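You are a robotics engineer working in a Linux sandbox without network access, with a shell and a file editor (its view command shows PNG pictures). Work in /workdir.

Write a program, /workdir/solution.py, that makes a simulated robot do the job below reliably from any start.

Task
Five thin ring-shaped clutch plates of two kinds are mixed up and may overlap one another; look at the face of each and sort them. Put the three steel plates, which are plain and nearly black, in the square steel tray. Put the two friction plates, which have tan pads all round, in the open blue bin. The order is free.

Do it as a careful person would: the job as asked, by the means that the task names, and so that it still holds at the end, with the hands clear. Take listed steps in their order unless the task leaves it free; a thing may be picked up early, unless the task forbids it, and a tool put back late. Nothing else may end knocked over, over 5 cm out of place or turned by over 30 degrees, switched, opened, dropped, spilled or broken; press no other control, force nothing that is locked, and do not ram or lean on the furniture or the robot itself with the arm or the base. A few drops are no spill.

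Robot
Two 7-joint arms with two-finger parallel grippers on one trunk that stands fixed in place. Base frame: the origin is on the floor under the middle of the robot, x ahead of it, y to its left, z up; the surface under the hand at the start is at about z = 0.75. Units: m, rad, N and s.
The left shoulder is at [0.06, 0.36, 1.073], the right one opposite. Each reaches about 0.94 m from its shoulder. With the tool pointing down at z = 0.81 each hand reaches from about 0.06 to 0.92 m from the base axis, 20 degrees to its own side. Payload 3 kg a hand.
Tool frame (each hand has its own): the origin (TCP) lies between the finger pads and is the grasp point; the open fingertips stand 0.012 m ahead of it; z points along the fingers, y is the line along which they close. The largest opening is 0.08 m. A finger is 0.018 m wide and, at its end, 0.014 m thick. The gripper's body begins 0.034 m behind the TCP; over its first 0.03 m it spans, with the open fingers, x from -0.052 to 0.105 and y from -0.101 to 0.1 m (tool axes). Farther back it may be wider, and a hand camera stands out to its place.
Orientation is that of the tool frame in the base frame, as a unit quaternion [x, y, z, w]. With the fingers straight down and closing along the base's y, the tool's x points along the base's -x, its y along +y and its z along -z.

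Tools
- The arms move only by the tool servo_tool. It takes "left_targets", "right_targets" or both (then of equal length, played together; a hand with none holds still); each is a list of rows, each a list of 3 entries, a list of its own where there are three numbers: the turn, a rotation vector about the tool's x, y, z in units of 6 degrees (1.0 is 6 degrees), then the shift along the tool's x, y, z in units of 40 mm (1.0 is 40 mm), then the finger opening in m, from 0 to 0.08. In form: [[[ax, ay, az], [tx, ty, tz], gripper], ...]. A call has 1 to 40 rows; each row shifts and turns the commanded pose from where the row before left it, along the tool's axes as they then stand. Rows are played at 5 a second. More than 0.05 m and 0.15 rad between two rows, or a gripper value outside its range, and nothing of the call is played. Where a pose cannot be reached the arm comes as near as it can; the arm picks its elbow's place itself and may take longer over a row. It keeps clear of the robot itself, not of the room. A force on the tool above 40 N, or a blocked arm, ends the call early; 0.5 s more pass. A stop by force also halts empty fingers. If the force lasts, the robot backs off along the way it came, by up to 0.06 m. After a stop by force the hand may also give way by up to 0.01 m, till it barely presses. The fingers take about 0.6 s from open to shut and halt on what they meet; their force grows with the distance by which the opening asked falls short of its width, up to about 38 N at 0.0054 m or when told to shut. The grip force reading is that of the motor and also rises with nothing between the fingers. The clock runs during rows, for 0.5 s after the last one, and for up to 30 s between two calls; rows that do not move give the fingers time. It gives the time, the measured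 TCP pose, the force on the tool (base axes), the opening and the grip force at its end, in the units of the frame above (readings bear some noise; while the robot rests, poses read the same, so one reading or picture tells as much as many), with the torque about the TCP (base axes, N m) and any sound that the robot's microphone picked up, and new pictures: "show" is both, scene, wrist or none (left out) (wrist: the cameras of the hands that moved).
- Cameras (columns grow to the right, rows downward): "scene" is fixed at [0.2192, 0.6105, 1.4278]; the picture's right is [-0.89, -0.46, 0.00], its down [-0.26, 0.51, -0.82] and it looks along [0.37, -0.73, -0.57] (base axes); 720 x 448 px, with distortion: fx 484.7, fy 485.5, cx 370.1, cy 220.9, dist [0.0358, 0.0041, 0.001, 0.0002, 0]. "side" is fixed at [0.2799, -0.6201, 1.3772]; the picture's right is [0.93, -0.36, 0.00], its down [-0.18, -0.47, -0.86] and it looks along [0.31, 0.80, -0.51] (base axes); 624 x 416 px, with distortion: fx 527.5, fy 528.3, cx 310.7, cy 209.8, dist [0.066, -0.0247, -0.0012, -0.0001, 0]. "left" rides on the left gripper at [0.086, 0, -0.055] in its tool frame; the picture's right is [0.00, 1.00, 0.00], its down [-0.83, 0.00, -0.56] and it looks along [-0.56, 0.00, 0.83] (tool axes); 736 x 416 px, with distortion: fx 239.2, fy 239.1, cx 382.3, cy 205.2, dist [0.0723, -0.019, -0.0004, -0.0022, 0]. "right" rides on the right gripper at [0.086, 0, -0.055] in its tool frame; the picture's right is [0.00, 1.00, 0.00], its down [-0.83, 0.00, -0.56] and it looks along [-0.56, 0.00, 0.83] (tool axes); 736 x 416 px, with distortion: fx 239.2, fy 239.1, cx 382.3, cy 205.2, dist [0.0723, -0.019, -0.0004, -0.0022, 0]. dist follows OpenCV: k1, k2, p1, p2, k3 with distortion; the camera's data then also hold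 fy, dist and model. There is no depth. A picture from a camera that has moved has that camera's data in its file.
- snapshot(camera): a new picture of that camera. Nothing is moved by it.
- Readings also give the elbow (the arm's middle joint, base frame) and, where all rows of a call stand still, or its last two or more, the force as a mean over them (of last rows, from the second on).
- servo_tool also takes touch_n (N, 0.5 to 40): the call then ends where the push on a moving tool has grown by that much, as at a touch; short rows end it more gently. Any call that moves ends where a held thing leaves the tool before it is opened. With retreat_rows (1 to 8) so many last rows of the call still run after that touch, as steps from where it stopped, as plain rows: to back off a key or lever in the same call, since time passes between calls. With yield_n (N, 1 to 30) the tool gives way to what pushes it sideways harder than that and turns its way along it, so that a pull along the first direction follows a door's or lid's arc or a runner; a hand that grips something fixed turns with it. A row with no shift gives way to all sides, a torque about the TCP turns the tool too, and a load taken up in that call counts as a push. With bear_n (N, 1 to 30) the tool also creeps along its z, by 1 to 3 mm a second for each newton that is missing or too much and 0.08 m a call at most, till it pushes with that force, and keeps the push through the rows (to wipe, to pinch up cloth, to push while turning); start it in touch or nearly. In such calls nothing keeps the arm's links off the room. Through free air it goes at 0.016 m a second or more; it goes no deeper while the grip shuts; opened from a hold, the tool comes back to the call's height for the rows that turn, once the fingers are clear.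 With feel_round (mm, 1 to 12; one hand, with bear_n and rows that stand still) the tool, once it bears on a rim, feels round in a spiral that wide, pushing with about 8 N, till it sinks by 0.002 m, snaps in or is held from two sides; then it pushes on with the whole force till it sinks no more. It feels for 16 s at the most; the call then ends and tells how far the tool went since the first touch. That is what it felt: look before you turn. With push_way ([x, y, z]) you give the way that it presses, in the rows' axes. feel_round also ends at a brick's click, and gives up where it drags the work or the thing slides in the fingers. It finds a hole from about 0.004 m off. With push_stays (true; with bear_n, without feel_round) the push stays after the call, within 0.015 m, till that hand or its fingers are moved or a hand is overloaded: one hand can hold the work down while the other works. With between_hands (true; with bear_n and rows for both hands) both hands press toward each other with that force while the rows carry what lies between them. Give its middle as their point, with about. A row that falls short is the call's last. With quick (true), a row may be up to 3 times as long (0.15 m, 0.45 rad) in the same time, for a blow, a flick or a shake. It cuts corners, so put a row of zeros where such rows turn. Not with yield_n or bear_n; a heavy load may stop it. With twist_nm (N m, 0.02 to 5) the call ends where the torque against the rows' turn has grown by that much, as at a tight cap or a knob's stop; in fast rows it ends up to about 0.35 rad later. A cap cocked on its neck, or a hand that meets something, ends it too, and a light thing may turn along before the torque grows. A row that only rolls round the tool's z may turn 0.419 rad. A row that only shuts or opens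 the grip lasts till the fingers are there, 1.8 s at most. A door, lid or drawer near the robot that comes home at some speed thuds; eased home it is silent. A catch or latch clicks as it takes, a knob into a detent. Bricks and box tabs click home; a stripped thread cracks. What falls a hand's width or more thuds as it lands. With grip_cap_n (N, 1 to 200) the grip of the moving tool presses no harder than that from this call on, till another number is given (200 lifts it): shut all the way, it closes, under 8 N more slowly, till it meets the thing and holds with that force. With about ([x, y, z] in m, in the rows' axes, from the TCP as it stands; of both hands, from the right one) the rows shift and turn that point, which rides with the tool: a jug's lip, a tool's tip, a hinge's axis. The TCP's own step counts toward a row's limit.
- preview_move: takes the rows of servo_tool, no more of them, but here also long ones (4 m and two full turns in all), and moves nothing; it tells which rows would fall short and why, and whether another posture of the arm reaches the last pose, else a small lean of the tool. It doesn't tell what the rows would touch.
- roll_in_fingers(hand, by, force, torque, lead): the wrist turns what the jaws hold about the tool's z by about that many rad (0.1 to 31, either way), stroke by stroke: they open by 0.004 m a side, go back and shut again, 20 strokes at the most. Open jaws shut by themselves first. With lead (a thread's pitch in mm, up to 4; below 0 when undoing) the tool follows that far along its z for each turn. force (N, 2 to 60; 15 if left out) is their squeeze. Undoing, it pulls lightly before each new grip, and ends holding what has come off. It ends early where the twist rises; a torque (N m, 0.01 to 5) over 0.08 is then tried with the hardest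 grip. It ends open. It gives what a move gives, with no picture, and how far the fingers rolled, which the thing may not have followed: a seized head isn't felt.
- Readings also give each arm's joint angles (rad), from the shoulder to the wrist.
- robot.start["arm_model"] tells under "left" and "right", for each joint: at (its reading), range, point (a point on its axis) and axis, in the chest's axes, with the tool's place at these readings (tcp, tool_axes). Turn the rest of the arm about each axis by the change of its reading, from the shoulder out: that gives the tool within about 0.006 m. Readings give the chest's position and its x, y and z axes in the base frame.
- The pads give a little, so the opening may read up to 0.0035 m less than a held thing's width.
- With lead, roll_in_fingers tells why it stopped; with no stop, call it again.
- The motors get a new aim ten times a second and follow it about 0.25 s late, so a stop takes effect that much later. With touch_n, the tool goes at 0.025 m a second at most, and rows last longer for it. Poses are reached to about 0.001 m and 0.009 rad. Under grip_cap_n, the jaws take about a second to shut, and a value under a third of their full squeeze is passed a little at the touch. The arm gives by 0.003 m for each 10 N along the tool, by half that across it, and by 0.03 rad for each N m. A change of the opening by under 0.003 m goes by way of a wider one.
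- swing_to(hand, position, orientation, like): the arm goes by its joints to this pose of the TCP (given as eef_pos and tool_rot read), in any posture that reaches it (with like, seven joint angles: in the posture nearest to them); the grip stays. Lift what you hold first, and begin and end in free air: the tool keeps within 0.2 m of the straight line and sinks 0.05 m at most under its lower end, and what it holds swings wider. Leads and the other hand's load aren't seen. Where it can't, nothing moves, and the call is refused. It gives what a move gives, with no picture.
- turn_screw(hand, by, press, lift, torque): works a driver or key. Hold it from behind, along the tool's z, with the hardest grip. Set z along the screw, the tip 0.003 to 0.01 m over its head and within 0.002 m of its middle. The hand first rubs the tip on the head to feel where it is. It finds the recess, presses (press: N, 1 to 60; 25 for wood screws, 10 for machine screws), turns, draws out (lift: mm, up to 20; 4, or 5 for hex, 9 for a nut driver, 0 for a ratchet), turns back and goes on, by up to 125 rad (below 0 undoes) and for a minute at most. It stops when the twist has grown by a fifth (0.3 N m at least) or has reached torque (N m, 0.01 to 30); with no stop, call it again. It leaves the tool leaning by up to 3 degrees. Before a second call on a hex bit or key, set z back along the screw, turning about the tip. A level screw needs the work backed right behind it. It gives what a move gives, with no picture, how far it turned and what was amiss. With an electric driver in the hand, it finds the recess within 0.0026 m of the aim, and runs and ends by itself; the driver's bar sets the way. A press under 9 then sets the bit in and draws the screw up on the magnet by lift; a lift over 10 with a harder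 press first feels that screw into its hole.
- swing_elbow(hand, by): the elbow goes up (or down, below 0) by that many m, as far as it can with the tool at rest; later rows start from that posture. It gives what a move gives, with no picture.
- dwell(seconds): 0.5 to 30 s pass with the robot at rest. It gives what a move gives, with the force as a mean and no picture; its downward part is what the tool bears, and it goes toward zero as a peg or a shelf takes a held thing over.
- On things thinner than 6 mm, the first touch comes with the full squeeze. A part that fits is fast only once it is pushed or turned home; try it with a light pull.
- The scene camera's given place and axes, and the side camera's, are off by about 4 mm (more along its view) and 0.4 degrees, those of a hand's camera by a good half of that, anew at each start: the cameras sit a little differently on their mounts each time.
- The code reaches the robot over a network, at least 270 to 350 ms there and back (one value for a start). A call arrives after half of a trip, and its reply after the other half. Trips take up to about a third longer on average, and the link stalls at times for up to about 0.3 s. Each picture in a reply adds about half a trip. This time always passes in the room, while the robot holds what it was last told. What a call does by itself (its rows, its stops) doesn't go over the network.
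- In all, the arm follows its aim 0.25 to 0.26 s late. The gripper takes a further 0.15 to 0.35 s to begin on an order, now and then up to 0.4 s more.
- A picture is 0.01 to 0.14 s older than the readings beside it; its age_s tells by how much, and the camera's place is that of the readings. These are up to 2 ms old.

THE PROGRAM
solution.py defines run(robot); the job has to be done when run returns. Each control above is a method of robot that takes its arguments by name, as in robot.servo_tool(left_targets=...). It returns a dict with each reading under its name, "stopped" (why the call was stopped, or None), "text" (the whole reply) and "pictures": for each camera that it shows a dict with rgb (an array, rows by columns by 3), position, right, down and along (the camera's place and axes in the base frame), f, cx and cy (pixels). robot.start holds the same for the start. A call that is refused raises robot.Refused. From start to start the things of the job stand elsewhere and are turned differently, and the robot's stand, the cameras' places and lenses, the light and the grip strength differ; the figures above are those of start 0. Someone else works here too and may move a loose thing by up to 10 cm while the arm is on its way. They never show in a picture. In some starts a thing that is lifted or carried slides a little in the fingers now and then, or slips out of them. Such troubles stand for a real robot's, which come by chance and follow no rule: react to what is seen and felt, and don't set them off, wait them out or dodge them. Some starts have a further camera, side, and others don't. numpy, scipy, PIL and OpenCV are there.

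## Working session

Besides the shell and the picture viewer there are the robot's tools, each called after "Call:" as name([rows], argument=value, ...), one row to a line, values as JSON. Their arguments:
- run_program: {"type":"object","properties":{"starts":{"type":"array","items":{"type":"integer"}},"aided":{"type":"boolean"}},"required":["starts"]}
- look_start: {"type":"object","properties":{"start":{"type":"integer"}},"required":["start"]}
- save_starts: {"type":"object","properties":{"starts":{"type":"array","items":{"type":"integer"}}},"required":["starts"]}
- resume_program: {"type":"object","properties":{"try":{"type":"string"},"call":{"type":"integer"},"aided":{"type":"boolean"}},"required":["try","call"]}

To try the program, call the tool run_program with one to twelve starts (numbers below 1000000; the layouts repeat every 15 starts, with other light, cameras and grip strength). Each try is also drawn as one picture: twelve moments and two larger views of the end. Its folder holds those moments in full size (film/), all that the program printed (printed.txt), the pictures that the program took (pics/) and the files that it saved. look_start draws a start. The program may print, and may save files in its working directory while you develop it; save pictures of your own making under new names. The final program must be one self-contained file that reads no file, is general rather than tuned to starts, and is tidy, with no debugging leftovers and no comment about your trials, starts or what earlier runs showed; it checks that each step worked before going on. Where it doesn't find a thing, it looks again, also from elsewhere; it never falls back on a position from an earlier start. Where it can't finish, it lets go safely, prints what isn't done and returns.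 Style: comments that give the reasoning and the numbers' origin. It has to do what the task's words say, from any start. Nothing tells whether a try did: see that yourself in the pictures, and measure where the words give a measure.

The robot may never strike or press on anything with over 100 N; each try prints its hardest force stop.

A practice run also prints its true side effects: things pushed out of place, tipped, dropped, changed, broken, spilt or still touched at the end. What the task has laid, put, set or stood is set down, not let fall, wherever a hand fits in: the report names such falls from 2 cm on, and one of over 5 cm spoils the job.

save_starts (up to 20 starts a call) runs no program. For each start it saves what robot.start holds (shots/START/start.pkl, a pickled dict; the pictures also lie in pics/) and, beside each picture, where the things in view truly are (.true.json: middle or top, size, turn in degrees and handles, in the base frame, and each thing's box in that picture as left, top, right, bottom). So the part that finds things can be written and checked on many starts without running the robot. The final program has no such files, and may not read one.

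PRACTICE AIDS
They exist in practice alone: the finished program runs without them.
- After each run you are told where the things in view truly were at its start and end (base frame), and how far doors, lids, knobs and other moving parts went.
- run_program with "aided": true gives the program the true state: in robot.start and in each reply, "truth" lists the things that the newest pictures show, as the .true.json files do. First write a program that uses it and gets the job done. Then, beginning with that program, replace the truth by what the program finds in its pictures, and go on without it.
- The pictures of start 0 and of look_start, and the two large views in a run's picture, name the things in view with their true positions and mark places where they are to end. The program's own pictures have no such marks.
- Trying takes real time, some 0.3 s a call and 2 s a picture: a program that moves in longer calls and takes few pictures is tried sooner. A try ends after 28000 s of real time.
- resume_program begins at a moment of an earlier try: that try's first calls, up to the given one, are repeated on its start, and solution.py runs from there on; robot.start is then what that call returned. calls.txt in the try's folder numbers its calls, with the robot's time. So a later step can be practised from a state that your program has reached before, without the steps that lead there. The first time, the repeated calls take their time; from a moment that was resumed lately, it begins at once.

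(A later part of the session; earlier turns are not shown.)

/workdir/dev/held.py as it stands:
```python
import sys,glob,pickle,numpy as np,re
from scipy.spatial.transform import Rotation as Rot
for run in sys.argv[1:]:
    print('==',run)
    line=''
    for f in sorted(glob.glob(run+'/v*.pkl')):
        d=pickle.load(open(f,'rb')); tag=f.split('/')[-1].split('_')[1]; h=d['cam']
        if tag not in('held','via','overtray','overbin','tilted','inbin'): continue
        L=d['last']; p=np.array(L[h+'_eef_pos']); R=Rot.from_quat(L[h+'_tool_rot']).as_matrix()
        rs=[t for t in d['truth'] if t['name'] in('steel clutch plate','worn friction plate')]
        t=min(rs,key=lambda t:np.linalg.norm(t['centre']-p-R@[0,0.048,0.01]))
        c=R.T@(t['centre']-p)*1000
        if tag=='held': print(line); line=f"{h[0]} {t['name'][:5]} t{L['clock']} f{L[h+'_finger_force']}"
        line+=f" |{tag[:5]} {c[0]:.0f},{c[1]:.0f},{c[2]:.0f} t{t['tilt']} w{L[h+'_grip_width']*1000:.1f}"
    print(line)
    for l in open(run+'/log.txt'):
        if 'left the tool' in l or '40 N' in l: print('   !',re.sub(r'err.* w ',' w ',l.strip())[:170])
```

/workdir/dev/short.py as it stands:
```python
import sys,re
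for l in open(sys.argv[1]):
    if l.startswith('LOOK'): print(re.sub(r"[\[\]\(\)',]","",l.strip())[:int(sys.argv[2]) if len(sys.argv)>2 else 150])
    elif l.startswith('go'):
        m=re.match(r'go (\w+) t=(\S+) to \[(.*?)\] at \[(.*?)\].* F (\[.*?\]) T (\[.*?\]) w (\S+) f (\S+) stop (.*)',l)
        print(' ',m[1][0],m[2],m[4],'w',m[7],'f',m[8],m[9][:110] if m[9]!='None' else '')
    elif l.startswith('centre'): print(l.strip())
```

```bash
cd /workdir && python3 dev/held.py runs/009_start* | cut -c1-260; grep -H MOVED runs/009*/printed.txt | cut -c1-300
```

```text
== runs/009_start10

l worn  t28.0 f0.0 |held 1,50,28 t2 w53.4 |via 0,0,8 t3 w53.4 |overt 0,-0,8 t3 w53.4
r worn  t69.8 f27.1 |held -1,49,9 t3 w10.8 |via -0,49,8 t3 w10.8 |overb -0,49,9 t2 w10.8 |tilte -1,49,8 t40 w10.7 |inbin -1,49,8 t40 w10.8
l worn  t121.3 f0.1 |held 1,51,29 t2 w53.4 |via 1,0,9 t3 w53.5 |overt 1,1,9 t3 w53.5
r worn  t160.9 f26.8 |held 0,48,9 t1 w10.6 |via -0,48,10 t1 w10.6 |overb -0,49,9 t1 w10.6 |tilte 1,49,9 t41 w10.6 |inbin -0,49,10 t41 w10.6
l steel t211.9 f0.1 |held -1,-0,11 t0 w53.7 |via -0,0,11 t0 w53.7 |overt -1,-0,12 t0 w53.7
== runs/009_start11

l worn  t26.5 f0.1 |held -0,51,28 t2 w53.5 |via -0,1,8 t3 w53.5 |overt -0,0,8 t3 w53.6
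r worn  t67.7 f36.5 |held 1,49,9 t2 w10.5 |via -0,49,9 t2 w10.5 |overb 1,48,8 t2 w10.5 |tilte 0,50,9 t41 w10.4 |inbin -0,49,10 t41 w10.4
l worn  t117.3 f0.0 |held -4,48,29 t2 w53.8 |via -5,-0,9 t3 w53.8 |overt -4,1,8 t3 w53.8
r worn  t157.2 f35.8 |held 2,48,10 t2 w10.1 |via 2,49,9 t2 w10.1 |overb 2,49,9 t2 w10.1 |tilte 3,48,9 t41 w10.0 |inbin 2,49,10 t41 w10.1
l steel t207.0 f0.0 |held -2,-0,12 t1 w54.8 |via -3,-0,12 t2 w54.7 |overt -3,0,11 t2 w54.8
== runs/009_start12

l worn  t28.5 f0.0 |held 0,49,27 t2 w54.1 |via -1,-1,9 t3 w54.1 |overt -0,0,8 t3 w54.1
r worn  t71.7 f41.7 |held 1,49,9 t2 w10.0 |via 1,49,9 t2 w10.0 |overb 1,49,9 t2 w10.0 |tilte 0,48,9 t41 w10.2 |inbin 1,49,9 t41 w10.4
l worn  t122.2 f0.0 |held -2,51,29 t2 w54.4 |via -1,0,9 t3 w54.4 |overt -2,-0,8 t3 w54.4
r worn  t164.1 f42.2 |held 2,49,10 t2 w10.2 |via 2,49,9 t2 w10.2 |overb 2,49,9 t2 w10.2 |tilte 1,49,9 t41 w10.1 |inbin 2,48,9 t41 w10.2
l steel t210.4 f0.1 |held -3,20,31 t0 w79.8 |via 8,-40,60 t0 w79.8 |overt -3,-1,55 t0 w79.8
l steel t250.1 f0.1 |held -1,-1,12 t0 w54.7 |via -1,1,11 t0 w54.6 |overt -3,0,54 t0 w80.1
== runs/009_start13

l worn  t27.6 f0.1 |held 0,50,28 t2 w53.0 |via 0,1,8 t3 w53.0 |overt 0,-1,8 t3 w53.0
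r worn  t70.6 f23.7 |held 1,49,8 t2 w10.6 |via 1,48,8 t2 w10.6 |overb -0,49,9 t2 w10.5 |tilte 0,49,9 t41 w10.5 |inbin 1,49,9 t41 w10.5
l worn  t121.3 f0.0 |held -3,48,31 t2 w53.5 |via -3,-0,9 t3 w53.5 |overt -3,-0,8 t3 w53.5
r worn  t162.4 f23.8 |held 2,48,9 t2 w10.2 |via 2,49,10 t2 w10.2 |overb 1,49,10 t2 w10.2 |tilte 2,49,10 t41 w10.2 |inbin 2,48,9 t41 w10.2
l steel t209.8 f0.1 |held -3,-15,31 t0 w80.1 |via 9,-105,60 t0 w80.1 |overt -3,1,55 t0 w80.1
l steel t249.7 f0.0 |held -0,0,11 t0 w54.3 |via -1,-0,11 t0 w54.3 |overt -0,-0,11 t0 w54.3
== runs/009_start14

l worn  t26.1 f0.1 |held -0,50,28 t2 w53.7 |via -0,1,9 t3 w53.7 |overt 0,-0,8 t3 w53.7
r worn  t66.5 f36.4 |held 1,49,9 t3 w10.4 |via 1,49,8 t3 w10.4 |overb 1,49,8 t3 w10.4 |tilte 2,48,8 t41 w10.4 |inbin 1,49,8 t41 w10.4
l worn  t114.3 f0.0 |held 2,49,29 t2 w53.9 |via 1,-0,9 t3 w53.9 |overt 1,-0,8 t3 w53.9
r worn  t153.0 f27.2 |held -4,150,-6 t2 w0.0 |via 23,190,115 t2 w0.0 |overb 11,75,149 t0 w0.0 |tilte 0,142,120 t0 w0.0 |inbin 0,100,75 t0 w0.0
r worn  t201.3 f28.2 |held 2,128,8 t2 w0.0 |via 30,157,132 t2 w0.0 |overb 9,61,154 t0 w0.0 |tilte 0,141,120 t0 w0.0 |inbin -0,101,75 t0 w0.0
== runs/009_start2

l worn  t26.4 f0.1 |held 1,49,28 t2 w52.9 |via -0,0,9 t3 w52.9 |overt -0,0,9 t3 w52.9
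r worn  t66.9 f20.4 |held 1,49,8 t2 w10.5 |via 1,48,9 t2 w10.5 |overb 1,49,9 t2 w10.5 |tilte 1,49,9 t40 w10.5 |inbin 1,49,8 t40 w10.5
l worn  t116.8 f0.1 |held -2,51,30 t2 w53.1 |via -3,-1,9 t3 w53.1 |overt -2,-0,9 t3 w53.1
r worn  t156.9 f19.7 |held 1,49,10 t1 w10.7 |via 0,49,9 t1 w10.7 |overb 0,49,9 t1 w10.7 |tilte -0,49,10 t42 w10.7 |inbin -0,48,10 t42 w10.7
l steel t205.8 f0.1 |held 1,0,11 t0 w53.6 |via 1,0,11 t0 w53.6 |overt 1,-0,12 t0 w53.6
== runs/009_start4

l worn  t26.7 f0.0 |held -1,50,28 t2 w53.2 |via 1,0,8 t3 w53.2 |overt 1,-0,8 t3 w53.2
r worn  t68.3 f24.0 |held -1,49,9 t2 w10.6 |via -0,49,9 t2 w10.6 |overb -0,48,8 t2 w10.5 |tilte -2,48,11 t43 w10.2 |inbin -2,48,11 t43 w10.2
l worn  t117.9 f0.0 |held 1,49,29 t2 w52.9 |via 0,-0,9 t3 w52.9 |overt -0,-0,9 t3 w52.9
r worn  t158.3 f24.2 |held -0,49,10 t2 w10.6 |via -1,48,9 t1 w10.5 |overb -0,48,9 t1 w10.5 |tilte -1,48,10 t42 w10.5 |inbin 0,49,10 t42 w10.5
l steel t208.5 f0.1 |held -0,-0,11 t0 w53.5 |via -0,-0,11 t0 w53.5 |overt -1,-0,12 t0 w53.5
   ! go right t=85.9 to [ 0.6651 -0.1336  0.816 ] at [ 0.6657 -0.1331  0.8256]  w 0.0002 f 17.4 stop stopped in row 12 (right hand): the held thing left the tool; the commande
== runs/009_start6

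l worn  t25.9 f0.1 |held -0,50,29 t2 w53.4 |via -0,0,8 t3 w53.4 |overt -1,0,8 t3 w53.3
r worn  t66.0 f31.8 |held -0,49,9 t2 w10.5 |via -0,48,9 t2 w10.5 |overb 0,49,8 t2 w10.5 |tilte -0,49,8 t41 w10.5 |inbin -0,49,9 t41 w10.5
l worn  t114.2 f0.1 |held 0,50,29 t2 w53.6 |via -1,1,10 t3 w53.6 |overt -1,-0,8 t3 w53.6
r worn  t151.2 f23.0 |held -0,127,7 t2 w0.1 |via 27,157,131 t2 w0.1 |overb 9,63,153 t0 w0.1 |tilte -2,142,119 t0 w0.1 |inbin -1,100,76 t0 w0.1
r worn  t200.4 f24.9 |held -4,141,1 t2 w0.1 |via 24,176,125 t2 w0.1 |overb 8,68,152 t0 w0.1 |tilte -2,142,120 t0 w0.1 |inbin -1,100,76 t0 w0.1
   ! go right t=145.6 to [0.599 0.042 0.775] at [ 0.6092 -0.0355  0.7686]  w 0.026 f 0.0 stop stopped in row 4 (right hand): the force on the tool passed its limit at 40 N (th
== runs/009_start7

l worn  t28.4 f0.0 |held -0,51,28 t2 w54.3 |via 1,-1,9 t3 w54.3 |overt 1,-0,9 t3 w54.3
r worn  t71.1 f41.7 |held 1,49,9 t2 w10.2 |via 1,49,9 t2 w10.2 |overb 4,49,11 t0 w9.1 |tilte 4,48,11 t43 w9.0 |inbin 4,48,11 t43 w9.1
l worn  t118.4 f0.0 |held 7,49,29 t2 w54.2 |via 19,-51,61 t0 w80.1 |overt -0,-11,68 t0 w80.1
l steel t169.5 f0.0 |held 6,69,34 t0 w79.7 |via 19,-52,60 t0 w79.7 |overt 1,-22,67 t0 w79.7
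r steel t211.4 f32.6 |held -5,49,32 t2 w0.0 |via 10,48,162 t2 w0.0 |overb -7,21,166 t0 w0.0 |tilte -2,138,125 t0 w0.0 |inbin -4,97,81 t0 w0.0
l steel t263.3 f0.1 |held 3,55,32 t0 w54.4 |via -1,0,8 t1 w54.4 |overt -2,0,7 t1 w54.4
== runs/009_start8

l worn  t28.0 f0.1 |held -0,49,28 t2 w54.1 |via -1,-0,9 t3 w54.5 |overt -1,-1,8 t3 w54.5
r worn  t67.3 f42.5 |held 2,49,8 t2 w10.3 |via 2,48,9 t2 w10.3 |overb 1,49,9 t3 w10.3 |tilte 2,49,9 t41 w10.3 |inbin 2,49,9 t41 w10.3
l worn  t117.0 f0.2 |held -0,51,29 t2 w54.6 |via -2,-0,9 t3 w54.7 |overt -1,-0,9 t3 w54.7
r worn  t155.6 f43.2 |held 1,48,10 t2 w10.2 |via 1,48,10 t2 w10.2 |overb 1,49,10 t1 w10.2 |tilte 1,49,10 t42 w10.2 |inbin 1,48,10 t42 w10.2
l steel t200.8 f0.1 |held -3,22,31 t0 w80.0 |via -50,-2,54 t0 w80.0 |overt -5,-1,54 t0 w80.0
l steel t236.4 f0.1 |held -3,-19,31 t0 w79.9 |via -46,-24,54 t0 w79.9 |overt -3,-23,54 t0 w79.9
l steel t275.0 f0.0 |held -1,-0,12 t0 w55.2 |via -1,0,11 t0 w55.1 |overt -1,0,12 t0 w55.3
== runs/009_start9

l worn  t26.8 f0.2 |held 0,50,28 t2 w54.1 |via 1,0,9 t3 w54.1 |overt 1,0,8 t3 w54.2
r worn  t68.2 f37.8 |held -1,48,8 t2 w10.4 |via -0,49,8 t2 w10.3 |overb -0,49,8 t2 w10.3 |tilte -0,50,9 t41 w10.3 |inbin 0,48,9 t41 w10.3
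l worn  t117.4 f0.1 |held -3,52,29 t2 w54.6 |via -2,0,9 t3 w54.4 |overt -3,-0,9 t3 w54.4
r worn  t157.3 f38.1 |held 3,48,9 t1 w10.5 |via 2,49,10 t1 w10.5 |overb 3,48,9 t1 w10.1 |tilte 4,48,10 t42 w9.8 |inbin 4,48,10 t42 w9.8
l steel t206.5 f0.1 |held -1,-0,11 t0 w54.2 |via -1,-1,11 t0 w54.4 |overt -1,-0,11 t0 w54.4
```

```bash
cd /workdir && python3 dev/short.py runs/009_start6/log.txt 260 | sed -n 50,130p; cat runs/009_start6/printed.txt | head -30
```

```text
  r 87.5  0.7661 -0.1349  0.9887 w 0.0204 f 0.1 
  r 89.8  0.7633 -0.0999  0.9828 w 0.0797 f 0.1 
LOOK afterbin 89.8 frict 0.764 -0.113 0.755 -75.0 0 parts 0.765 -0.081 0.812 0.0 0 clutc 0.599 0.04 0.754 -90.0 3 frict 0.599 0.09 0.753 -90.0 2 clutc 0.599 0.14 0.751 -90.0 0 clutc 0.764 0.211 0.755 -92.0 0 soaki 0.761 0.223 0.77 96.0 0
  r 93.9  0.5146 -0.4294  1.1675 w 0.0797 f 0.1 
  l 97.4 0.6296 0.061  0.9591 w 0.0798 f 0.1 
LOOK mid 97.4 frict 0.764 -0.113 0.755 -75.0 0 parts 0.765 -0.081 0.812 0.0 0 clutc 0.599 0.04 0.754 -90.0 3 frict 0.599 0.09 0.753 -90.0 2 clutc 0.599 0.14 0.751 -90.0 0 clutc 0.764 0.211 0.755 -92.0 0 soaki 0.761 0.223 0.77 96.0 0
  l 99.9 0.5983 0.0389 0.8291 w 0.0358 f 0.1 
LOOK hover 99.9 frict 0.764 -0.113 0.755 -75.0 0 parts 0.765 -0.081 0.812 0.0 0 clutc 0.599 0.04 0.754 -90.0 3 frict 0.599 0.09 0.753 -90.0 2 clutc 0.599 0.14 0.751 -90.0 0 clutc 0.764 0.211 0.755 -92.0 0 soaki 0.761 0.223 0.77 96.0 0
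  l 102.2 0.5989 0.0402 0.7755 w 0.0358 f 0.0 
LOOK low 102.2 frict 0.764 -0.113 0.755 -75.0 0 parts 0.765 -0.081 0.812 0.0 0 clutc 0.599 0.04 0.754 -90.0 3 frict 0.599 0.09 0.753 -90.0 2 clutc 0.599 0.14 0.751 -90.0 0 clutc 0.764 0.211 0.755 -92.0 0 soaki 0.761 0.223 0.77 96.0 0
  l 106.5 0.5985 0.0403 0.7623 w 0.0354 f 0.1 stopped in row 15 (left hand): the force on the tool changed by as much as was asked; the commanded pose now l
  l 112.3 0.5985 0.0403 0.7623 w 0.0536 f 0.0 
  l 114.2 0.5991 0.0403 0.7819 w 0.0536 f 0.1 
LOOK held 114.2 frict 0.764 -0.113 0.755 -75.0 0 parts 0.765 -0.081 0.812 0.0 0 clutc 0.6 0.04 0.773 -90.0 3 frict 0.599 0.09 0.753 -90.0 2 clutc 0.599 0.14 0.751 -90.0 0 clutc 0.764 0.211 0.755 -92.0 0 soaki 0.761 0.223 0.77 96.0 0
  l 115.9 0.612  0.0393 0.8103 w 0.0536 f 0.1 
  l 118.7 0.6109 0.2225 0.8116 w 0.0536 f 0.1 
LOOK via 118.7 frict 0.764 -0.113 0.755 -75.0 0 parts 0.765 -0.081 0.812 0.0 0 frict 0.599 0.09 0.753 -90.0 2 clutc 0.599 0.14 0.751 -90.0 0 clutc 0.764 0.211 0.755 -92.0 0 soaki 0.761 0.223 0.77 96.0 0 clutc 0.612 0.223 0.802 -90.0 3
  l 121.8 0.761  0.2224 0.8115 w 0.0536 f 0.0 
LOOK overtray 121.8 frict 0.764 -0.113 0.755 -75.0 0 parts 0.765 -0.081 0.812 0.0 0 frict 0.599 0.09 0.753 -90.0 2 clutc 0.599 0.14 0.751 -90.0 0 clutc 0.764 0.211 0.755 -92.0 0 clutc 0.762 0.222 0.803 -90.0 3 soaki 0.761 0.223 0.77 96.0 0
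  l 123.5 0.7621 0.2232 0.7816 w 0.0536 f 0.0 
  l 126.8 0.7611 0.223  0.7682 w 0.0537 f 0.0 stopped in row 12 (left hand): the force on the tool changed by as much as was asked; the commanded pose now l
  l 128.5 0.7612 0.223  0.7684 w 0.0398 f 0.1 
  l 131.3 0.7619 0.2228 0.9618 w 0.0398 f 0.0 
  l 133.1 0.7607 0.2226 0.9604 w 0.0798 f 0.0 
LOOK aftertray 133.1 frict 0.764 -0.113 0.755 -75.0 0 parts 0.765 -0.081 0.812 0.0 0 frict 0.599 0.09 0.753 -90.0 2 clutc 0.599 0.14 0.751 -90.0 0 clutc 0.764 0.211 0.755 -92.0 0 soaki 0.761 0.223 0.77 96.0 0 clutc 0.764 0.223 0.757 -92.0 0
  l 136.8 0.5    0.4199 1.1215 w 0.0798 f 0.1 
  r 141.1 0.614  0.0662 0.9076 w 0.0797 f 0.1 
LOOK mid 141.1 frict 0.764 -0.113 0.755 -75.0 0 parts 0.765 -0.081 0.812 0.0 0 frict 0.599 0.09 0.753 -90.0 2 clutc 0.599 0.14 0.751 -90.0 0 clutc 0.764 0.211 0.755 -92.0 0 soaki 0.761 0.223 0.77 96.0 0 clutc 0.764 0.223 0.757 -92.0 0
  r 143.6  0.6064 -0.0291  0.7945 w 0.0265 f 0.0 
LOOK hover 143.6 frict 0.764 -0.113 0.755 -75.0 0 parts 0.765 -0.081 0.812 0.0 0 frict 0.599 0.09 0.753 -90.0 2 clutc 0.599 0.14 0.751 -90.0 0 clutc 0.764 0.211 0.755 -92.0 0 soaki 0.761 0.223 0.77 96.0 0 clutc 0.764 0.223 0.757 -92.0 0
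  r 145.6  0.6092 -0.0355  0.7686 w 0.026 f 0.0 stopped in row 4 (right hand): the force on the tool passed its limit at 40 N (the readings are from after the
LOOK low 145.6 frict 0.764 -0.113 0.755 -75.0 0 parts 0.765 -0.081 0.812 0.0 0 frict 0.599 0.09 0.753 -90.0 2 clutc 0.599 0.14 0.751 -90.0 0 clutc 0.764 0.211 0.755 -92.0 0 soaki 0.761 0.223 0.77 96.0 0 clutc 0.764 0.223 0.757 -92.0 0
  r 148.0  0.6097 -0.032   0.7689 w 0.0266 f 0.1 stopped in row 5 (right hand): the force on the tool changed by as much as was asked; the commanded pose now l
  r 149.4  0.6096 -0.032   0.7689 w 0.0001 f 22.9 
  r 151.2  0.6094 -0.0321  0.7877 w 0.0001 f 23.0 
LOOK held 151.2 frict 0.764 -0.113 0.755 -75.0 0 parts 0.765 -0.081 0.812 0.0 0 frict 0.599 0.09 0.753 -90.0 2 clutc 0.599 0.14 0.751 -90.0 0 clutc 0.764 0.211 0.755 -92.0 0 soaki 0.761 0.223 0.77 96.0 0 clutc 0.764 0.223 0.757 -92.0 0
  r 154.2  0.6233 -0.0324  0.917  w 0.0001 f 22.6 
LOOK via 154.2 frict 0.764 -0.113 0.755 -75.0 0 parts 0.765 -0.081 0.812 0.0 0 frict 0.599 0.09 0.753 -90.0 2 clutc 0.599 0.14 0.751 -90.0 0 clutc 0.764 0.211 0.755 -92.0 0 soaki 0.761 0.223 0.77 96.0 0 clutc 0.764 0.223 0.757 -92.0 0
  r 157.2  0.7603 -0.1415  0.9186 w 0.0001 f 22.4 
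LOOK overbin 157.2 frict 0.764 -0.113 0.755 -75.0 0 parts 0.765 -0.081 0.812 0.0 0 frict 0.599 0.09 0.753 -90.0 2 clutc 0.599 0.14 0.751 -90.0 0 clutc 0.764 0.211 0.755 -92.0 0 soaki 0.761 0.223 0.77 96.0 0 clutc 0.764 0.223 0.757 -92.0 0
  r 160.0  0.7673 -0.1352  0.9385 w 0.0001 f 22.9 
LOOK tilted 160.0 frict 0.764 -0.113 0.755 -75.0 0 parts 0.765 -0.081 0.812 0.0 0 frict 0.599 0.09 0.753 -90.0 2 clutc 0.599 0.14 0.751 -90.0 0 clutc 0.764 0.211 0.755 -92.0 0 soaki 0.761 0.223 0.77 96.0 0 clutc 0.764 0.223 0.757 -92.0 0
  r 162.7  0.7674 -0.1343  0.879  w 0.0001 f 22.8 
LOOK inbin 162.7 frict 0.764 -0.113 0.755 -75.0 0 parts 0.765 -0.081 0.812 0.0 0 frict 0.599 0.09 0.753 -90.0 2 clutc 0.599 0.14 0.751 -90.0 0 clutc 0.764 0.211 0.755 -92.0 0 soaki 0.761 0.223 0.77 96.0 0 clutc 0.764 0.223 0.757 -92.0 0
  r 165.0  0.7672 -0.1343  0.8436 w 0.0001 f 22.4 
  r 168.5  0.7674 -0.1347  0.8218 w 0.0001 f 23.0 stopped in row 13 (right hand): the force on the tool changed by as much as was asked; the commanded pose now 
centre [ 0.76014217 -0.10613342  0.78224593]
  r 169.9  0.7673 -0.1346  0.8221 w 0.0199 f 0.2 
  r 172.9  0.767  -0.1332  0.9813 w 0.0199 f 0.0 
  r 175.2  0.764  -0.1006  0.9804 w 0.0797 f 0.1 
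LOOK afterbin 175.2 frict 0.764 -0.113 0.755 -75.0 0 parts 0.765 -0.081 0.812 0.0 0 frict 0.599 0.09 0.753 -90.0 2 clutc 0.599 0.14 0.751 -90.0 0 clutc 0.764 0.211 0.755 -92.0 0 soaki 0.761 0.223 0.77 96.0 0 clutc 0.764 0.223 0.757 -92.0 0
  r 179.5  0.5191 -0.4266  1.1769 w 0.0797 f 0.0 
  l 182.5 0.6282 0.1585 0.9615 w 0.0798 f 0.1 
LOOK mid 182.5 frict 0.764 -0.113 0.755 -75.0 0 parts 0.765 -0.081 0.812 0.0 0 frict 0.599 0.09 0.753 -90.0 2 clutc 0.599 0.14 0.751 -90.0 0 clutc 0.764 0.211 0.755 -92.0 0 soaki 0.761 0.223 0.77 96.0 0 clutc 0.764 0.223 0.757 -92.0 0
  l 186.0 0.5001 0.4192 1.1225 w 0.0798 f 0.1 
  r 190.3 0.6147 0.0584 0.8936 w 0.0797 f 0.0 
LOOK mid 190.3 frict 0.764 -0.113 0.755 -75.0 0 parts 0.765 -0.081 0.812 0.0 0 frict 0.599 0.09 0.753 -90.0 2 clutc 0.599 0.14 0.751 -90.0 0 clutc 0.764 0.211 0.755 -92.0 0 soaki 0.761 0.223 0.77 96.0 0 clutc 0.764 0.223 0.757 -92.0 0
  r 192.8  0.6102 -0.0424  0.7866 w 0.0258 f 0.0 
LOOK hover 192.8 frict 0.764 -0.113 0.755 -75.0 0 parts 0.765 -0.081 0.812 0.0 0 frict 0.599 0.09 0.753 -90.0 2 clutc 0.599 0.14 0.751 -90.0 0 clutc 0.764 0.211 0.755 -92.0 0 soaki 0.761 0.223 0.77 96.0 0 clutc 0.764 0.223 0.757 -92.0 0
  r 195.1  0.6136 -0.0481  0.7696 w 0.0261 f 0.0 stopped in row 5 (right hand): the force on the tool passed its limit at 58 N (the readings are from after the
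LOOK low 195.1 frict 0.764 -0.113 0.755 -75.0 0 parts 0.765 -0.081 0.812 0.0 0 frict 0.599 0.09 0.753 -90.0 2 clutc 0.599 0.14 0.751 -90.0 0 clutc 0.764 0.211 0.755 -92.0 0 soaki 0.761 0.223 0.77 96.0 0 clutc 0.764 0.223 0.757 -92.0 0
  r 197.4  0.6124 -0.046   0.7704 w 0.0317 f 0.2 stopped in row 5 (right hand): the force on the tool changed by as much as was asked; the commanded pose now l
  r 198.6  0.6126 -0.0456  0.7694 w 0.0001 f 25.0 
  r 200.4  0.6113 -0.0458  0.789  w 0.0001 f 24.9 
LOOK held 200.4 frict 0.764 -0.113 0.755 -75.0 0 parts 0.765 -0.081 0.812 0.0 0 frict 0.599 0.09 0.753 -90.0 2 clutc 0.599 0.14 0.751 -90.0 0 clutc 0.764 0.211 0.755 -92.0 0 soaki 0.761 0.223 0.77 96.0 0 clutc 0.764 0.223 0.757 -92.0 0
  r 203.3  0.6263 -0.0461  0.9197 w 0.0001 f 24.8 
LOOK via 203.3 frict 0.764 -0.113 0.755 -75.0 0 parts 0.765 -0.081 0.812 0.0 0 frict 0.599 0.09 0.753 -90.0 2 clutc 0.599 0.14 0.751 -90.0 0 clutc 0.764 0.211 0.755 -92.0 0 soaki 0.761 0.223 0.77 96.0 0 clutc 0.764 0.223 0.757 -92.0 0
  r 206.4  0.7589 -0.1412  0.9193 w 0.0001 f 25.6 
LOOK overbin 206.4 frict 0.764 -0.113 0.755 -75.0 0 parts 0.765 -0.081 0.812 0.0 0 frict 0.599 0.09 0.753 -90.0 2 clutc 0.599 0.14 0.751 -90.0 0 clutc 0.764 0.211 0.755 -92.0 0 soaki 0.761 0.223 0.77 96.0 0 clutc 0.764 0.223 0.757 -92.0 0
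  r 209.2  0.7662 -0.1353  0.939  w 0.0001 f 24.7 
LOOK tilted 209.2 frict 0.764 -0.113 0.755 -75.0 0 parts 0.765 -0.081 0.812 0.0 0 frict 0.599 0.09 0.753 -90.0 2 clutc 0.599 0.14 0.751 -90.0 0 clutc 0.764 0.211 0.755 -92.0 0 soaki 0.761 0.223 0.77 96.0 0 clutc 0.764 0.223 0.757 -92.0 0
  r 211.8  0.7671 -0.1347  0.8787 w 0.0001 f 24.5 
LOOK inbin 211.8 frict 0.764 -0.113 0.755 -75.0 0 parts 0.765 -0.081 0.812 0.0 0 frict 0.599 0.09 0.753 -90.0 2 clutc 0.599 0.14 0.751 -90.0 0 clutc 0.764 0.211 0.755 -92.0 0 soaki 0.761 0.223 0.77 96.0 0 clutc 0.764 0.223 0.757 -92.0 0
  r 214.2  0.7671 -0.1344  0.8438 w 0.0001 f 24.9 
  r 217.7  0.7675 -0.1344  0.8223 w 0.0001 f 25.0 stopped in row 13 (right hand): the force on the tool changed by as much as was asked; the commanded pose now 
centre [ 0.76057412 -0.10586027  0.78266711]
  r 219.1  0.7674 -0.1344  0.8224 w 0.0202 f 0.2 
  r 222.1  0.7661 -0.1346  0.9823 w 0.0202 f 0.0 
  r 224.4  0.7629 -0.0989  0.9799 w 0.08 f 0.2 
LOOK afterbin 224.4 frict 0.764 -0.113 0.755 -75.0 0 parts 0.765 -0.081 0.812 0.0 0 frict 0.599 0.09 0.753 -90.0 2 clutc 0.599 0.14 0.751 -90.0 0 clutc 0.764 0.211 0.755 -92.0 0 soaki 0.761 0.223 0.77 96.0 0 clutc 0.764 0.223 0.757 -92.0 0
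  r 228.5  0.5124 -0.4263  1.1654 w 0.08 f 0.1 
```

```bash
cd /workdir && grep -v LOOK runs/009_start6/log.txt | sed -n 1,62p | cut -c1-175 | sed -e 's/ F .* w / w /' ; head -5 runs/009_start6/calls.txt
```

```text
go left t=1.7 to [0.55 0.2  1.12] at [0.5501 0.2003 1.1196] err [ 0.1  0.3 -0.4] rot [-0.23  0.15 -0.02] w 0.0803 f 0.0 stop None
go right t=2.9 to [ 0.55 -0.2   1.12] at [ 0.5504 -0.1994  1.1194] err [ 0.4  0.6 -0.6] rot [-0.22 -0.09 -0.13] w 0.0799 f 0.1 stop No
go right t=6.3 to [ 0.5  -0.42  1.12] at [ 0.5005 -0.4203  1.1183] err [ 0.5 -0.3 -1.7] rot [ 0.11 -0.11 -0.23] w 0.0799 f 0.0 stop Non
go left t=9.2 to [ 0.629 -0.04   0.96 ] at [ 0.6294 -0.0396  0.9605] err [0.4 0.4 0.5] rot [-0.04  0.15  0.23] w 0.0803 f 0.1 stop Non
go left t=11.7 to [ 0.599 -0.06   0.83 ] at [ 0.598  -0.0593  0.8308] err [-1.   0.7  0.8] rot [-0.11  0.11 -0.11] w 0.0358 f 0.1 stop
go left t=14.0 to [ 0.599 -0.06   0.775] at [ 0.599  -0.0606  0.7755] err [ 0.  -0.6  0.5] rot [-0.11  0.11  0.  ] w 0.0358 f 0.0 st
go left t=18.3 to [ 0.599 -0.06   0.755] at [ 0.5995 -0.0605  0.7624] err [ 0.5 -0.5  7.4] rot [-0.11  0.11  0.  ] w 0.0358 f 0.0 stop s
go left t=24.1 to [ 0.5995 -0.0605  0.7624] at [ 0.5988 -0.06    0.7624] err [-0.7  0.5  0. ] rot [-0.11  0.11 -0.11] w 0.0534 f 0.0 stop 
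go left t=25.9 to [ 0.5995 -0.0605  0.7824] at [ 0.5991 -0.0601  0.7825] err [-0.4  0.4  0.1] rot [-0.11  0.11 -0.11] w 0.0534 f 0.1 
go left t=27.6 to [ 0.6115 -0.0605  0.811 ] at [ 0.6114 -0.0605  0.8097] err [-0.1  0.  -1.3] rot [-0.11  0.11  0.  ] w 0.0534 f 0.0
go left t=31.3 to [0.6115 0.223  0.811 ] at [0.6107 0.2227 0.8101] err [-0.8 -0.3 -0.9] rot [ 0.    0.11 -0.11] w 0.0534 f 0.0 stop None
go left t=34.2 to [0.761 0.223 0.811] at [0.761  0.2235 0.8096] err [ 0.   0.5 -1.4] rot [-0.11  0.23  0.  ] w 0.0533 f 0.0 stop None
go left t=36.5 to [0.761 0.211 0.782] at [0.7619 0.2107 0.7824] err [ 0.9 -0.3  0.4] rot [-0.11  0.11  0.  ] w 0.0533 f 0.0 stop None
go left t=40.1 to [0.761 0.211 0.755] at [0.7601 0.2112 0.7664] err [-0.9  0.2 11.4] rot [0.   0.11 0.  ] w 0.0533 f 0.1 stop stopped in
go left t=42.0 to [0.7601 0.2112 0.7664] at [0.761  0.2109 0.7664] err [ 0.9 -0.3  0. ] rot [0.   0.11 0.  ] w 0.0397 f 0.0 stop None
go left t=44.8 to [0.7601 0.2112 0.96  ] at [0.7611 0.2104 0.9601] err [ 1.  -0.8  0.1] rot [0.   0.11 0.  ] w 0.0397 f 0.1 stop None
go left t=46.7 to [0.7601 0.2112 0.96  ] at [0.7608 0.2117 0.9603] err [0.7 0.5 0.3] rot [0.23 0.06 0.03] w 0.0798 f 0.2 stop None
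go left t=50.4 to [0.5  0.42 1.12] at [0.5007 0.4203 1.1197] err [ 0.7  0.3 -0.3] rot [0.   0.   0.11] w 0.0798 f 0.1 stop None
go right t=54.0 to [0.629 0.01  0.96 ] at [0.6289 0.0104 0.9567] err [-0.1  0.4 -3.3] rot [0.   0.15 0.  ] w 0.0799 f 0.1 stop None
go right t=56.5 to [ 0.599 -0.058  0.83 ] at [ 0.5988 -0.0584  0.8267] err [-0.2 -0.4 -3.3] rot [0.   0.23 0.  ] w 0.0259 f 0.2 stop 
go right t=58.8 to [ 0.599 -0.058  0.775] at [ 0.5991 -0.0585  0.7726] err [ 0.1 -0.5 -2.4] rot [0.11 0.23 0.  ] w 0.0259 f 0.0 stop N
go right t=62.7 to [ 0.599 -0.058  0.755] at [ 0.5991 -0.0589  0.7624] err [ 0.1 -0.9  7.4] rot [0.11 0.23 0.  ] w 0.0259 f 0.1 stop 
go right t=64.2 to [ 0.5991 -0.0589  0.7624] at [ 0.599  -0.0589  0.7624] err [-0.1  0.   0. ] rot [0.11 0.23 0.  ] w 0.0105 f 32.3 st
go right t=66.0 to [ 0.5991 -0.0589  0.7824] at [ 0.5986 -0.0593  0.782 ] err [-0.5 -0.4 -0.4] rot [0.11 0.23 0.  ] w 0.0105 f 31.8 st
go right t=68.9 to [ 0.6141 -0.0589  0.9124] at [ 0.614  -0.058   0.9108] err [-0.1  0.9 -1.6] rot [0.11 0.23 0.  ] w 0.0105 f 32.1 s
go right t=72.0 to [ 0.76  -0.141  0.92 ] at [ 0.7594 -0.141   0.9189] err [-0.6  0.  -1.1] rot [0.11 0.23 0.  ] w 0.0105 f 31.5 stop 
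go right t=75.1 to [ 0.7675 -0.1345  0.9397] at [ 0.767  -0.1343  0.939 ] err [-0.5  0.2 -0.7] rot [ 0.07  0.04 -0.15] w 0.0105 f 31.9
go right t=77.8 to [ 0.7674 -0.1354  0.879 ] at [ 0.7672 -0.1358  0.8785] err [-0.2 -0.4 -0.5] rot [ 0.07  0.04 -0.15] w 0.0105 f 32.4 s
go right t=80.2 to [ 0.7674 -0.1354  0.844 ] at [ 0.7672 -0.1349  0.8439] err [-0.2  0.5 -0.1] rot [ 0.07  0.04 -0.15] w 0.0105 f 31.3
go right t=83.1 to [ 0.7674 -0.1354  0.814 ] at [ 0.7679 -0.1335  0.8279] err [ 0.5  1.9 13.9] rot [-0.18  0.02 -0.12] w 0.0106 f 32.
centre [ 0.76087938 -0.1040277   0.78903376]
go right t=84.5 to [ 0.7679 -0.1335  0.8279] at [ 0.768  -0.1336  0.8284] err [ 0.1 -0.1  0.5] rot [-0.18  0.02 -0.12] w 0.0204 f 0.0
go right t=87.5 to [ 0.7679 -0.1335  0.9879] at [ 0.7661 -0.1349  0.9887] err [-1.8 -1.4  0.8] rot [-0.18  0.02 -0.12] w 0.0204 f 0.1 
go right t=89.8 to [ 0.765 -0.081  0.98 ] at [ 0.7633 -0.0999  0.9828] err [ -1.7 -18.9   2.8] rot [13.58 -6.53 -2.73] w 0.0797 f 0.1 
go right t=93.9 to [ 0.5  -0.42  1.12] at [ 0.5146 -0.4294  1.1675] err [14.6 -9.4 47.5] rot [12.41 -6.55 -5.98] w 0.0797 f 0.1 stop No
go left t=97.4 to [0.629 0.06  0.96 ] at [0.6296 0.061  0.9591] err [ 0.6  1.  -0.9] rot [-0.36  0.04  0.05] w 0.0798 f 0.1 stop None
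go left t=99.9 to [0.599 0.04  0.83 ] at [0.5983 0.0389 0.8291] err [-0.7 -1.1 -0.9] rot [0.   0.11 0.  ] w 0.0358 f 0.1 stop None
go left t=102.2 to [0.599 0.04  0.775] at [0.5989 0.0402 0.7755] err [-0.1  0.2  0.5] rot [-0.11  0.11  0.11] w 0.0358 f 0.0 stop None
go left t=106.5 to [0.599 0.04  0.755] at [0.5985 0.0403 0.7623] err [-0.5  0.3  7.3] rot [0.   0.11 0.  ] w 0.0354 f 0.1 stop stopped 
go left t=112.3 to [0.5985 0.0403 0.7623] at [0.5985 0.0403 0.7623] err [0. 0. 0.] rot [0.   0.11 0.  ] w 0.0536 f 0.0 stop None
go left t=114.2 to [0.5985 0.0403 0.7823] at [0.5991 0.0403 0.7819] err [ 0.6  0.  -0.4] rot [0.   0.11 0.  ] w 0.0536 f 0.1 stop None
go left t=115.9 to [0.6105 0.0403 0.811 ] at [0.612  0.0393 0.8103] err [ 1.5 -1.  -0.7] rot [0.   0.11 0.  ] w 0.0536 f 0.1 stop None
go left t=118.7 to [0.6105 0.223  0.811 ] at [0.6109 0.2225 0.8116] err [ 0.4 -0.5  0.6] rot [0.   0.11 0.  ] w 0.0536 f 0.1 stop None
go left t=121.8 to [0.761 0.223 0.811] at [0.761  0.2224 0.8115] err [ 0.  -0.6  0.5] rot [0.   0.23 0.  ] w 0.0536 f 0.0 stop None
go left t=123.5 to [0.761 0.223 0.782] at [0.7621 0.2232 0.7816] err [ 1.1  0.2 -0.4] rot [0.   0.11 0.  ] w 0.0536 f 0.0 stop None
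go left t=126.8 to [0.761 0.223 0.755] at [0.7611 0.223  0.7682] err [ 0.1  0.  13.2] rot [-0.11  0.11  0.  ] w 0.0537 f 0.0 stop stop
go left t=128.5 to [0.7611 0.223  0.7682] at [0.7612 0.223  0.7684] err [0.1 0.  0.2] rot [-0.11  0.11  0.  ] w 0.0398 f 0.1 stop Non
go left t=131.3 to [0.7611 0.223  0.96  ] at [0.7619 0.2228 0.9618] err [ 0.8 -0.2  1.8] rot [-0.11  0.11  0.  ] w 0.0398 f 0.0 stop 
go left t=133.1 to [0.7611 0.223  0.96  ] at [0.7607 0.2226 0.9604] err [-0.4 -0.4  0.4] rot [-0.23 -0.18 -0.03] w 0.0798 f 0.0 stop 
go left t=136.8 to [0.5  0.42 1.12] at [0.5    0.4199 1.1215] err [ 0.  -0.1  1.5] rot [0.23 0.23 0.11] w 0.0798 f 0.1 stop None
go right t=141.1 to [0.629 0.11  0.96 ] at [0.614  0.0662 0.9076] err [-15.  -43.8 -52.4] rot [13.81 -6.66 -1.53] w 0.0797 f 0.1 stop
go right t=143.6 to [0.599 0.042 0.83 ] at [ 0.6064 -0.0291  0.7945] err [  7.4 -71.1 -35.5] rot [12.42 -6.32 -5.86] w 0.0265 f 0.0 st
go right t=145.6 to [0.599 0.042 0.775] at [ 0.6092 -0.0355  0.7686] err [ 10.2 -77.5  -6.4] rot [12.3  -6.32 -5.86] w 0.026 f 0.0 sto
go right t=148.0 to [0.599 0.042 0.755] at [ 0.6097 -0.032   0.7689] err [ 10.7 -74.   13.9] rot [ 0.11  0.01 -0.01] w 0.0266 f 0.1 s
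go right t=149.4 to [ 0.6097 -0.032   0.7689] at [ 0.6096 -0.032   0.7689] err [-0.1  0.   0. ] rot [ 0.11  0.01 -0.01] w 0.0001 f 22.9
go right t=151.2 to [ 0.6097 -0.032   0.7889] at [ 0.6094 -0.0321  0.7877] err [-0.3 -0.1 -1.2] rot [ 0.11  0.01 -0.01] w 0.0001 f 23.0 st
go right t=154.2 to [ 0.6247 -0.032   0.9189] at [ 0.6233 -0.0324  0.917 ] err [-1.4 -0.4 -1.9] rot [0.12 0.02 0.11] w 0.0001 f 22.6 s
go right t=157.2 to [ 0.76  -0.141  0.92 ] at [ 0.7603 -0.1415  0.9186] err [ 0.3 -0.5 -1.4] rot [0.12 0.02 0.11] w 0.0001 f 22.4 stop
go right t=160.0 to [ 0.7675 -0.1345  0.9397] at [ 0.7673 -0.1352  0.9385] err [-0.2 -0.7 -1.2] rot [0.07 0.23 0.02] w 0.0001 f 22.9
go right t=162.7 to [ 0.7675 -0.1345  0.8797] at [ 0.7674 -0.1343  0.879 ] err [-0.1  0.2 -0.7] rot [-0.08  0.22  0.04] w 0.0001 f 2
go right t=165.0 to [ 0.7675 -0.1345  0.8447] at [ 0.7672 -0.1343  0.8436] err [-0.3  0.2 -1.1] rot [-0.08  0.22  0.04] w 0.0001 f 22.4
go right t=168.5 to [ 0.7675 -0.1345  0.8147] at [ 0.7674 -0.1347  0.8218] err [-0.1 -0.2  7.1] rot [-0.21  0.23 -0.2 ] w 0.0001 f 23.
1 1.7 s servo_tool
2 2.9 s servo_tool
3 3.2 s snapshot
4 3.7 s snapshot
5 6.3 s servo_tool
```

```bash
cd /workdir && python3 -c "
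import pickle,numpy as np
np.set_printoptions(precision=3,suppress=True,linewidth=200)
s=pickle.load(open('shots/6/start.pkl','rb'))
print(s['arm_model'])
import glob
for f in sorted(glob.glob('runs/009_start6/v*right.pkl')):
    d=pickle.load(open(f,'rb')); L=d['last']
    print(f[-26:],L['right_eef_pos'],L['right_joint angles'],L['right_elbow'])
    if 'v25' in f or 'v26' in f: print(L['text'])
"
```

```text
{'left': {'at': [0.14259, -0.27541, 0.15307, 2.05757, 0.04241, 1.35682, 0.28082], 'range': [[-2.86234, 2.86234], [-1.72788, 1.72788], [-2.86234, 2.86234], [0.10472, 3.03687], [-2.86234, 2.86234], [-0.57596, 3.12414], [-3.64774, 2.07694]], 'point': [[0.06, 0.36, 0.0], [0.06, 0.36, 0.0], [-0.0251, 0.3722, 0.3041], [0.0508, 0.3486, 0.3263], [0.4272, 0.2363, 0.3252], [0.4272, 0.2363, 0.3252], [0.5117, 0.212, 0.2182]], 'axis': [[0.0, 0.0, -1.0], [0.1422, 0.9898, 0.0], [0.2692, -0.0387, -0.9623], [0.2857, 0.9574, 0.0415], [-0.9388, 0.271, 0.2126], [0.2773, 0.9608, 0.0], [0.0002, -0.0001, 1.0]], 'slides': [False, False, False, False, False, False, False], 'tcp': [0.5117, 0.212, 0.1182], 'tool_axes': [[-1.0, 0.0002, 0.0002], [0.0002, 1.0, 0.0001], [-0.0002, 0.0001, -1.0]]}, 'right': {'at': [0.23719, -0.11606, 0.10088, 2.02598, 0.01239, 1.23116, 0.33336], 'range': [[-2.86234, 2.86234], [-1.72788, 1.72788], [-2.86234, 2.86234], [0.10472, 3.03687], [-2.86234, 2.86234], [-0.57596, 3.12414], [-3.64774, 2.07694]], 'point': [[0.06, -0.36, 0.0], [0.06, -0.36, 0.0], [0.0244, -0.3686, 0.3139], [0.1017, -0.3414, 0.3234], [0.4695, -0.213, 0.2732], [0.4695, -0.213, 0.2732], [0.5527, -0.1842, 0.1662]], 'axis': [[0.0, 0.0, 1.0], [-0.2349, 0.972, 0.0], [-0.1125, -0.0272, 0.9933], [-0.331, 0.9436, -0.0117], [0.891, 0.3084, -0.3332], [-0.3271, 0.945, 0.0], [0.0, 0.0, -1.0]], 'slides': [False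, False, False, False, False, False, False], 'tcp': [0.5527, -0.1842, 0.0662], 'tool_axes': [[-1.0, 0.0002, 0.0], [0.0002, 1.0, 0.0], [0.0, 0.0, -1.0]]}}
tart6/v01_survey_right.pkl [0.5504, -0.1994, 1.1194] [0.22, -0.049, 0.079, 1.976, 0.049, 1.344, 0.283] [0.1245, -0.3406, 1.3931]
9_start6/v09_mid_right.pkl [0.6289, 0.0104, 0.9567] [0.405, 0.73, 0.178, 1.26, 0.065, 1.459, 0.539] [0.3083, -0.2412, 1.2534]
start6/v10_hover_right.pkl [0.5988, -0.0584, 0.8267] [0.422, 0.564, 0.089, 1.953, -0.08, 0.632, 0.562] [0.2744, -0.2563, 1.2953]
9_start6/v11_low_right.pkl [0.5991, -0.0585, 0.7726] [0.433, 0.681, 0.075, 1.923, -0.093, 0.545, 0.571] [0.2995, -0.2452, 1.2668]
_start6/v12_held_right.pkl [0.5986, -0.0593, 0.782] [0.431, 0.658, 0.077, 1.932, -0.089, 0.559, 0.569] [0.2897, -0.2453, 1.2747]
9_start6/v13_via_right.pkl [0.614, -0.058, 0.9108] [0.407, 0.442, 0.098, 1.894, -0.058, 0.813, 0.538] [0.2485, -0.2713, 1.3219]
art6/v14_overbin_right.pkl [0.7594, -0.141, 0.9189] [0.265, 0.738, 0.052, 1.368, -0.042, 1.038, 0.326] [0.323, -0.2838, 1.2506]
tart6/v15_tilted_right.pkl [0.767, -0.1343, 0.939] [0.609, 0.897, -0.208, 1.14, -0.59, 1.339, 0.419] [0.3136, -0.2046, 1.2055]
start6/v16_inbin_right.pkl [0.7672, -0.1358, 0.8785] [0.6, 0.981, -0.206, 1.141, -0.59, 1.269, 0.469] [0.3238, -0.2021, 1.1827]
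rt6/v17_afterbin_right.pkl [0.7633, -0.0999, 0.9828] [0.421, 1.121, -0.063, 0.497, -0.11, 1.74, 0.304] [0.3541, -0.2354, 1.1331]
9_start6/v25_mid_right.pkl [0.614, 0.0662, 0.9076] [0.668, 0.883, 0.0, 1.1, -0.049, 1.484, 0.613] [0.2951, -0.1768, 1.2095]
clock: 141.1
left_eef_pos: [0.5, 0.4197, 1.1218]
left_tool_rot: [0.001, 1.0, -0.001, -0.003]
left_contact_force: [0.8, -0.8, -0.5]
left_wrist_torque: [0.01, 0.01, 0.0]
left_grip_width: 0.0798
left_finger_force: 0.1
left_joint angles: [-0.136, -0.346, 0.002, 2.304, 0.002, 1.187, -0.138]
left_elbow: [0.0303, 0.356, 1.3949]
right_eef_pos: [0.614, 0.0662, 0.9076]
right_tool_rot: [-0.034, 0.986, -0.116, -0.115]
right_contact_force: [0.4, 0.1, -0.2]
right_wrist_torque: [-0.02, -0.01, 0.01]
right_grip_width: 0.0797
right_finger_force: 0.1
right_joint angles: [0.668, 0.883, 0.0, 1.1, -0.049, 1.484, 0.613]
right_elbow: [0.2951, -0.1768, 1.2095]
right joints allow a turn about the tool's z of: [1.571, -4.538]
chest position: [-0.0001, 0.0, 1.073]
chest axes: [[1.0, 0.0001, 0.0001], [-0.0001, 1.0, 0.0001], [-0.0001, -0.0001, 1.0]]
start6/v26_hover_right.pkl [0.6064, -0.0291, 0.7945] [0.7, 0.691, -0.126, 1.831, -0.265, 0.658, 0.714] [0.268, -0.199, 1.2643]
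clock: 143.6
left_eef_pos: [0.5002, 0.4196, 1.1216]
left_tool_rot: [0.001, 1.0, -0.002, -0.003]
left_contact_force: [0.0, 0.2, -0.2]
left_wrist_torque: [0.02, 0.03, -0.04]
left_grip_width: 0.0798
left_finger_force: 0.0
left_joint angles: [-0.136, -0.344, 0.002, 2.304, 0.003, 1.189, -0.138]
left_elbow: [0.0303, 0.356, 1.3949]
right_eef_pos: [0.6064, -0.0291, 0.7945]
right_tool_rot: [-0.051, 0.991, -0.108, 0.055]
right_contact_force: [-0.7, 0.3, -0.3]
right_wrist_torque: [0.02, 0.02, 0.01]
right_grip_width: 0.0265
right_finger_force: 0.0
right_joint angles: [0.7, 0.691, -0.126, 1.831, -0.265, 0.658, 0.714]
right_elbow: [0.268, -0.199, 1.2643]
right joints allow a turn about the tool's z of: [2.094, -4.712]
chest position: [-0.0, 0.0, 1.073]
chest axes: [[1.0, -0.0001, 0.0], [0.0001, 1.0, 0.0], [0.0, 0.0, 1.0]]
9_start6/v27_low_right.pkl [0.6092, -0.0355, 0.7686] [0.689, 0.745, -0.127, 1.817, -0.269, 0.618, 0.714] [0.2783, -0.1931, 1.251]
_start6/v28_held_right.pkl [0.6094, -0.0321, 0.7877] [0.693, 0.709, -0.126, 1.822, -0.267, 0.649, 0.71] [0.2728, -0.1962, 1.259]
9_start6/v29_via_right.pkl [0.6233, -0.0324, 0.917] [0.679, 0.497, -0.113, 1.791, -0.243, 0.885, 0.634] [0.2371, -0.2256, 1.3122]
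art6/v30_overbin_right.pkl [0.7603, -0.1415, 0.9186] [0.454, 0.721, -0.138, 1.429, -0.18, 0.965, 0.351] [0.3072, -0.2533, 1.2582]
tart6/v31_tilted_right.pkl [0.7673, -0.1352, 0.9385] [0.665, 0.911, -0.305, 1.14, -0.51, 1.321, 0.387] [0.308, -0.1961, 1.2072]
start6/v32_inbin_right.pkl [0.7674, -0.1343, 0.879] [0.654, 0.997, -0.297, 1.136, -0.506, 1.255, 0.436] [0.3184, -0.19, 1.1772]
rt6/v33_afterbin_right.pkl [0.764, -0.1006, 0.9804] [0.449, 1.187, -0.14, 0.389, -0.093, 1.785, 0.283] [0.3585, -0.2291, 1.1172]
9_start6/v35_mid_right.pkl [0.6147, 0.0584, 0.8936] [0.686, 0.895, -0.019, 1.115, -0.086, 1.473, 0.618] [0.2934, -0.1709, 1.2057]
start6/v36_hover_right.pkl [0.6102, -0.0424, 0.7866] [0.714, 0.707, -0.154, 1.834, -0.323, 0.656, 0.733] [0.2681, -0.1957, 1.2591]
9_start6/v37_low_right.pkl [0.6136, -0.0481, 0.7696] [0.684, 0.74, -0.14, 1.827, -0.316, 0.618, 0.703] [0.2787, -0.1989, 1.2526]
_start6/v38_held_right.pkl [0.6113, -0.0458, 0.789] [0.693, 0.695, -0.141, 1.847, -0.316, 0.642, 0.707] [0.2705, -0.1972, 1.2632]
9_start6/v39_via_right.pkl [0.6263, -0.0461, 0.9197] [0.677, 0.482, -0.126, 1.813, -0.286, 0.88, 0.616] [0.2363, -0.23, 1.3152]
art6/v40_overbin_right.pkl [0.7589, -0.1412, 0.9193] [0.468, 0.712, -0.145, 1.445, -0.218, 0.953, 0.351] [0.3061, -0.2516, 1.2589]
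tart6/v41_tilted_right.pkl [0.7662, -0.1353, 0.939] [0.665, 0.902, -0.302, 1.154, -0.515, 1.312, 0.396] [0.3083, -0.1963, 1.2089]
start6/v42_inbin_right.pkl [0.7671, -0.1347, 0.8787] [0.654, 0.991, -0.295, 1.145, -0.513, 1.248, 0.447] [0.3167, -0.19, 1.1823]
rt6/v43_afterbin_right.pkl [0.7629, -0.0989, 0.9799] [0.436, 1.131, -0.11, 0.489, -0.072, 1.744, 0.302] [0.3554, -0.233, 1.1321]
9_start6/v46_end_right.pkl [0.5416, -0.2085, 1.1222] [0.468, -0.106, -0.086, 2.049, -0.223, 1.304, 0.365] [0.1084, -0.3458, 1.3987]
```

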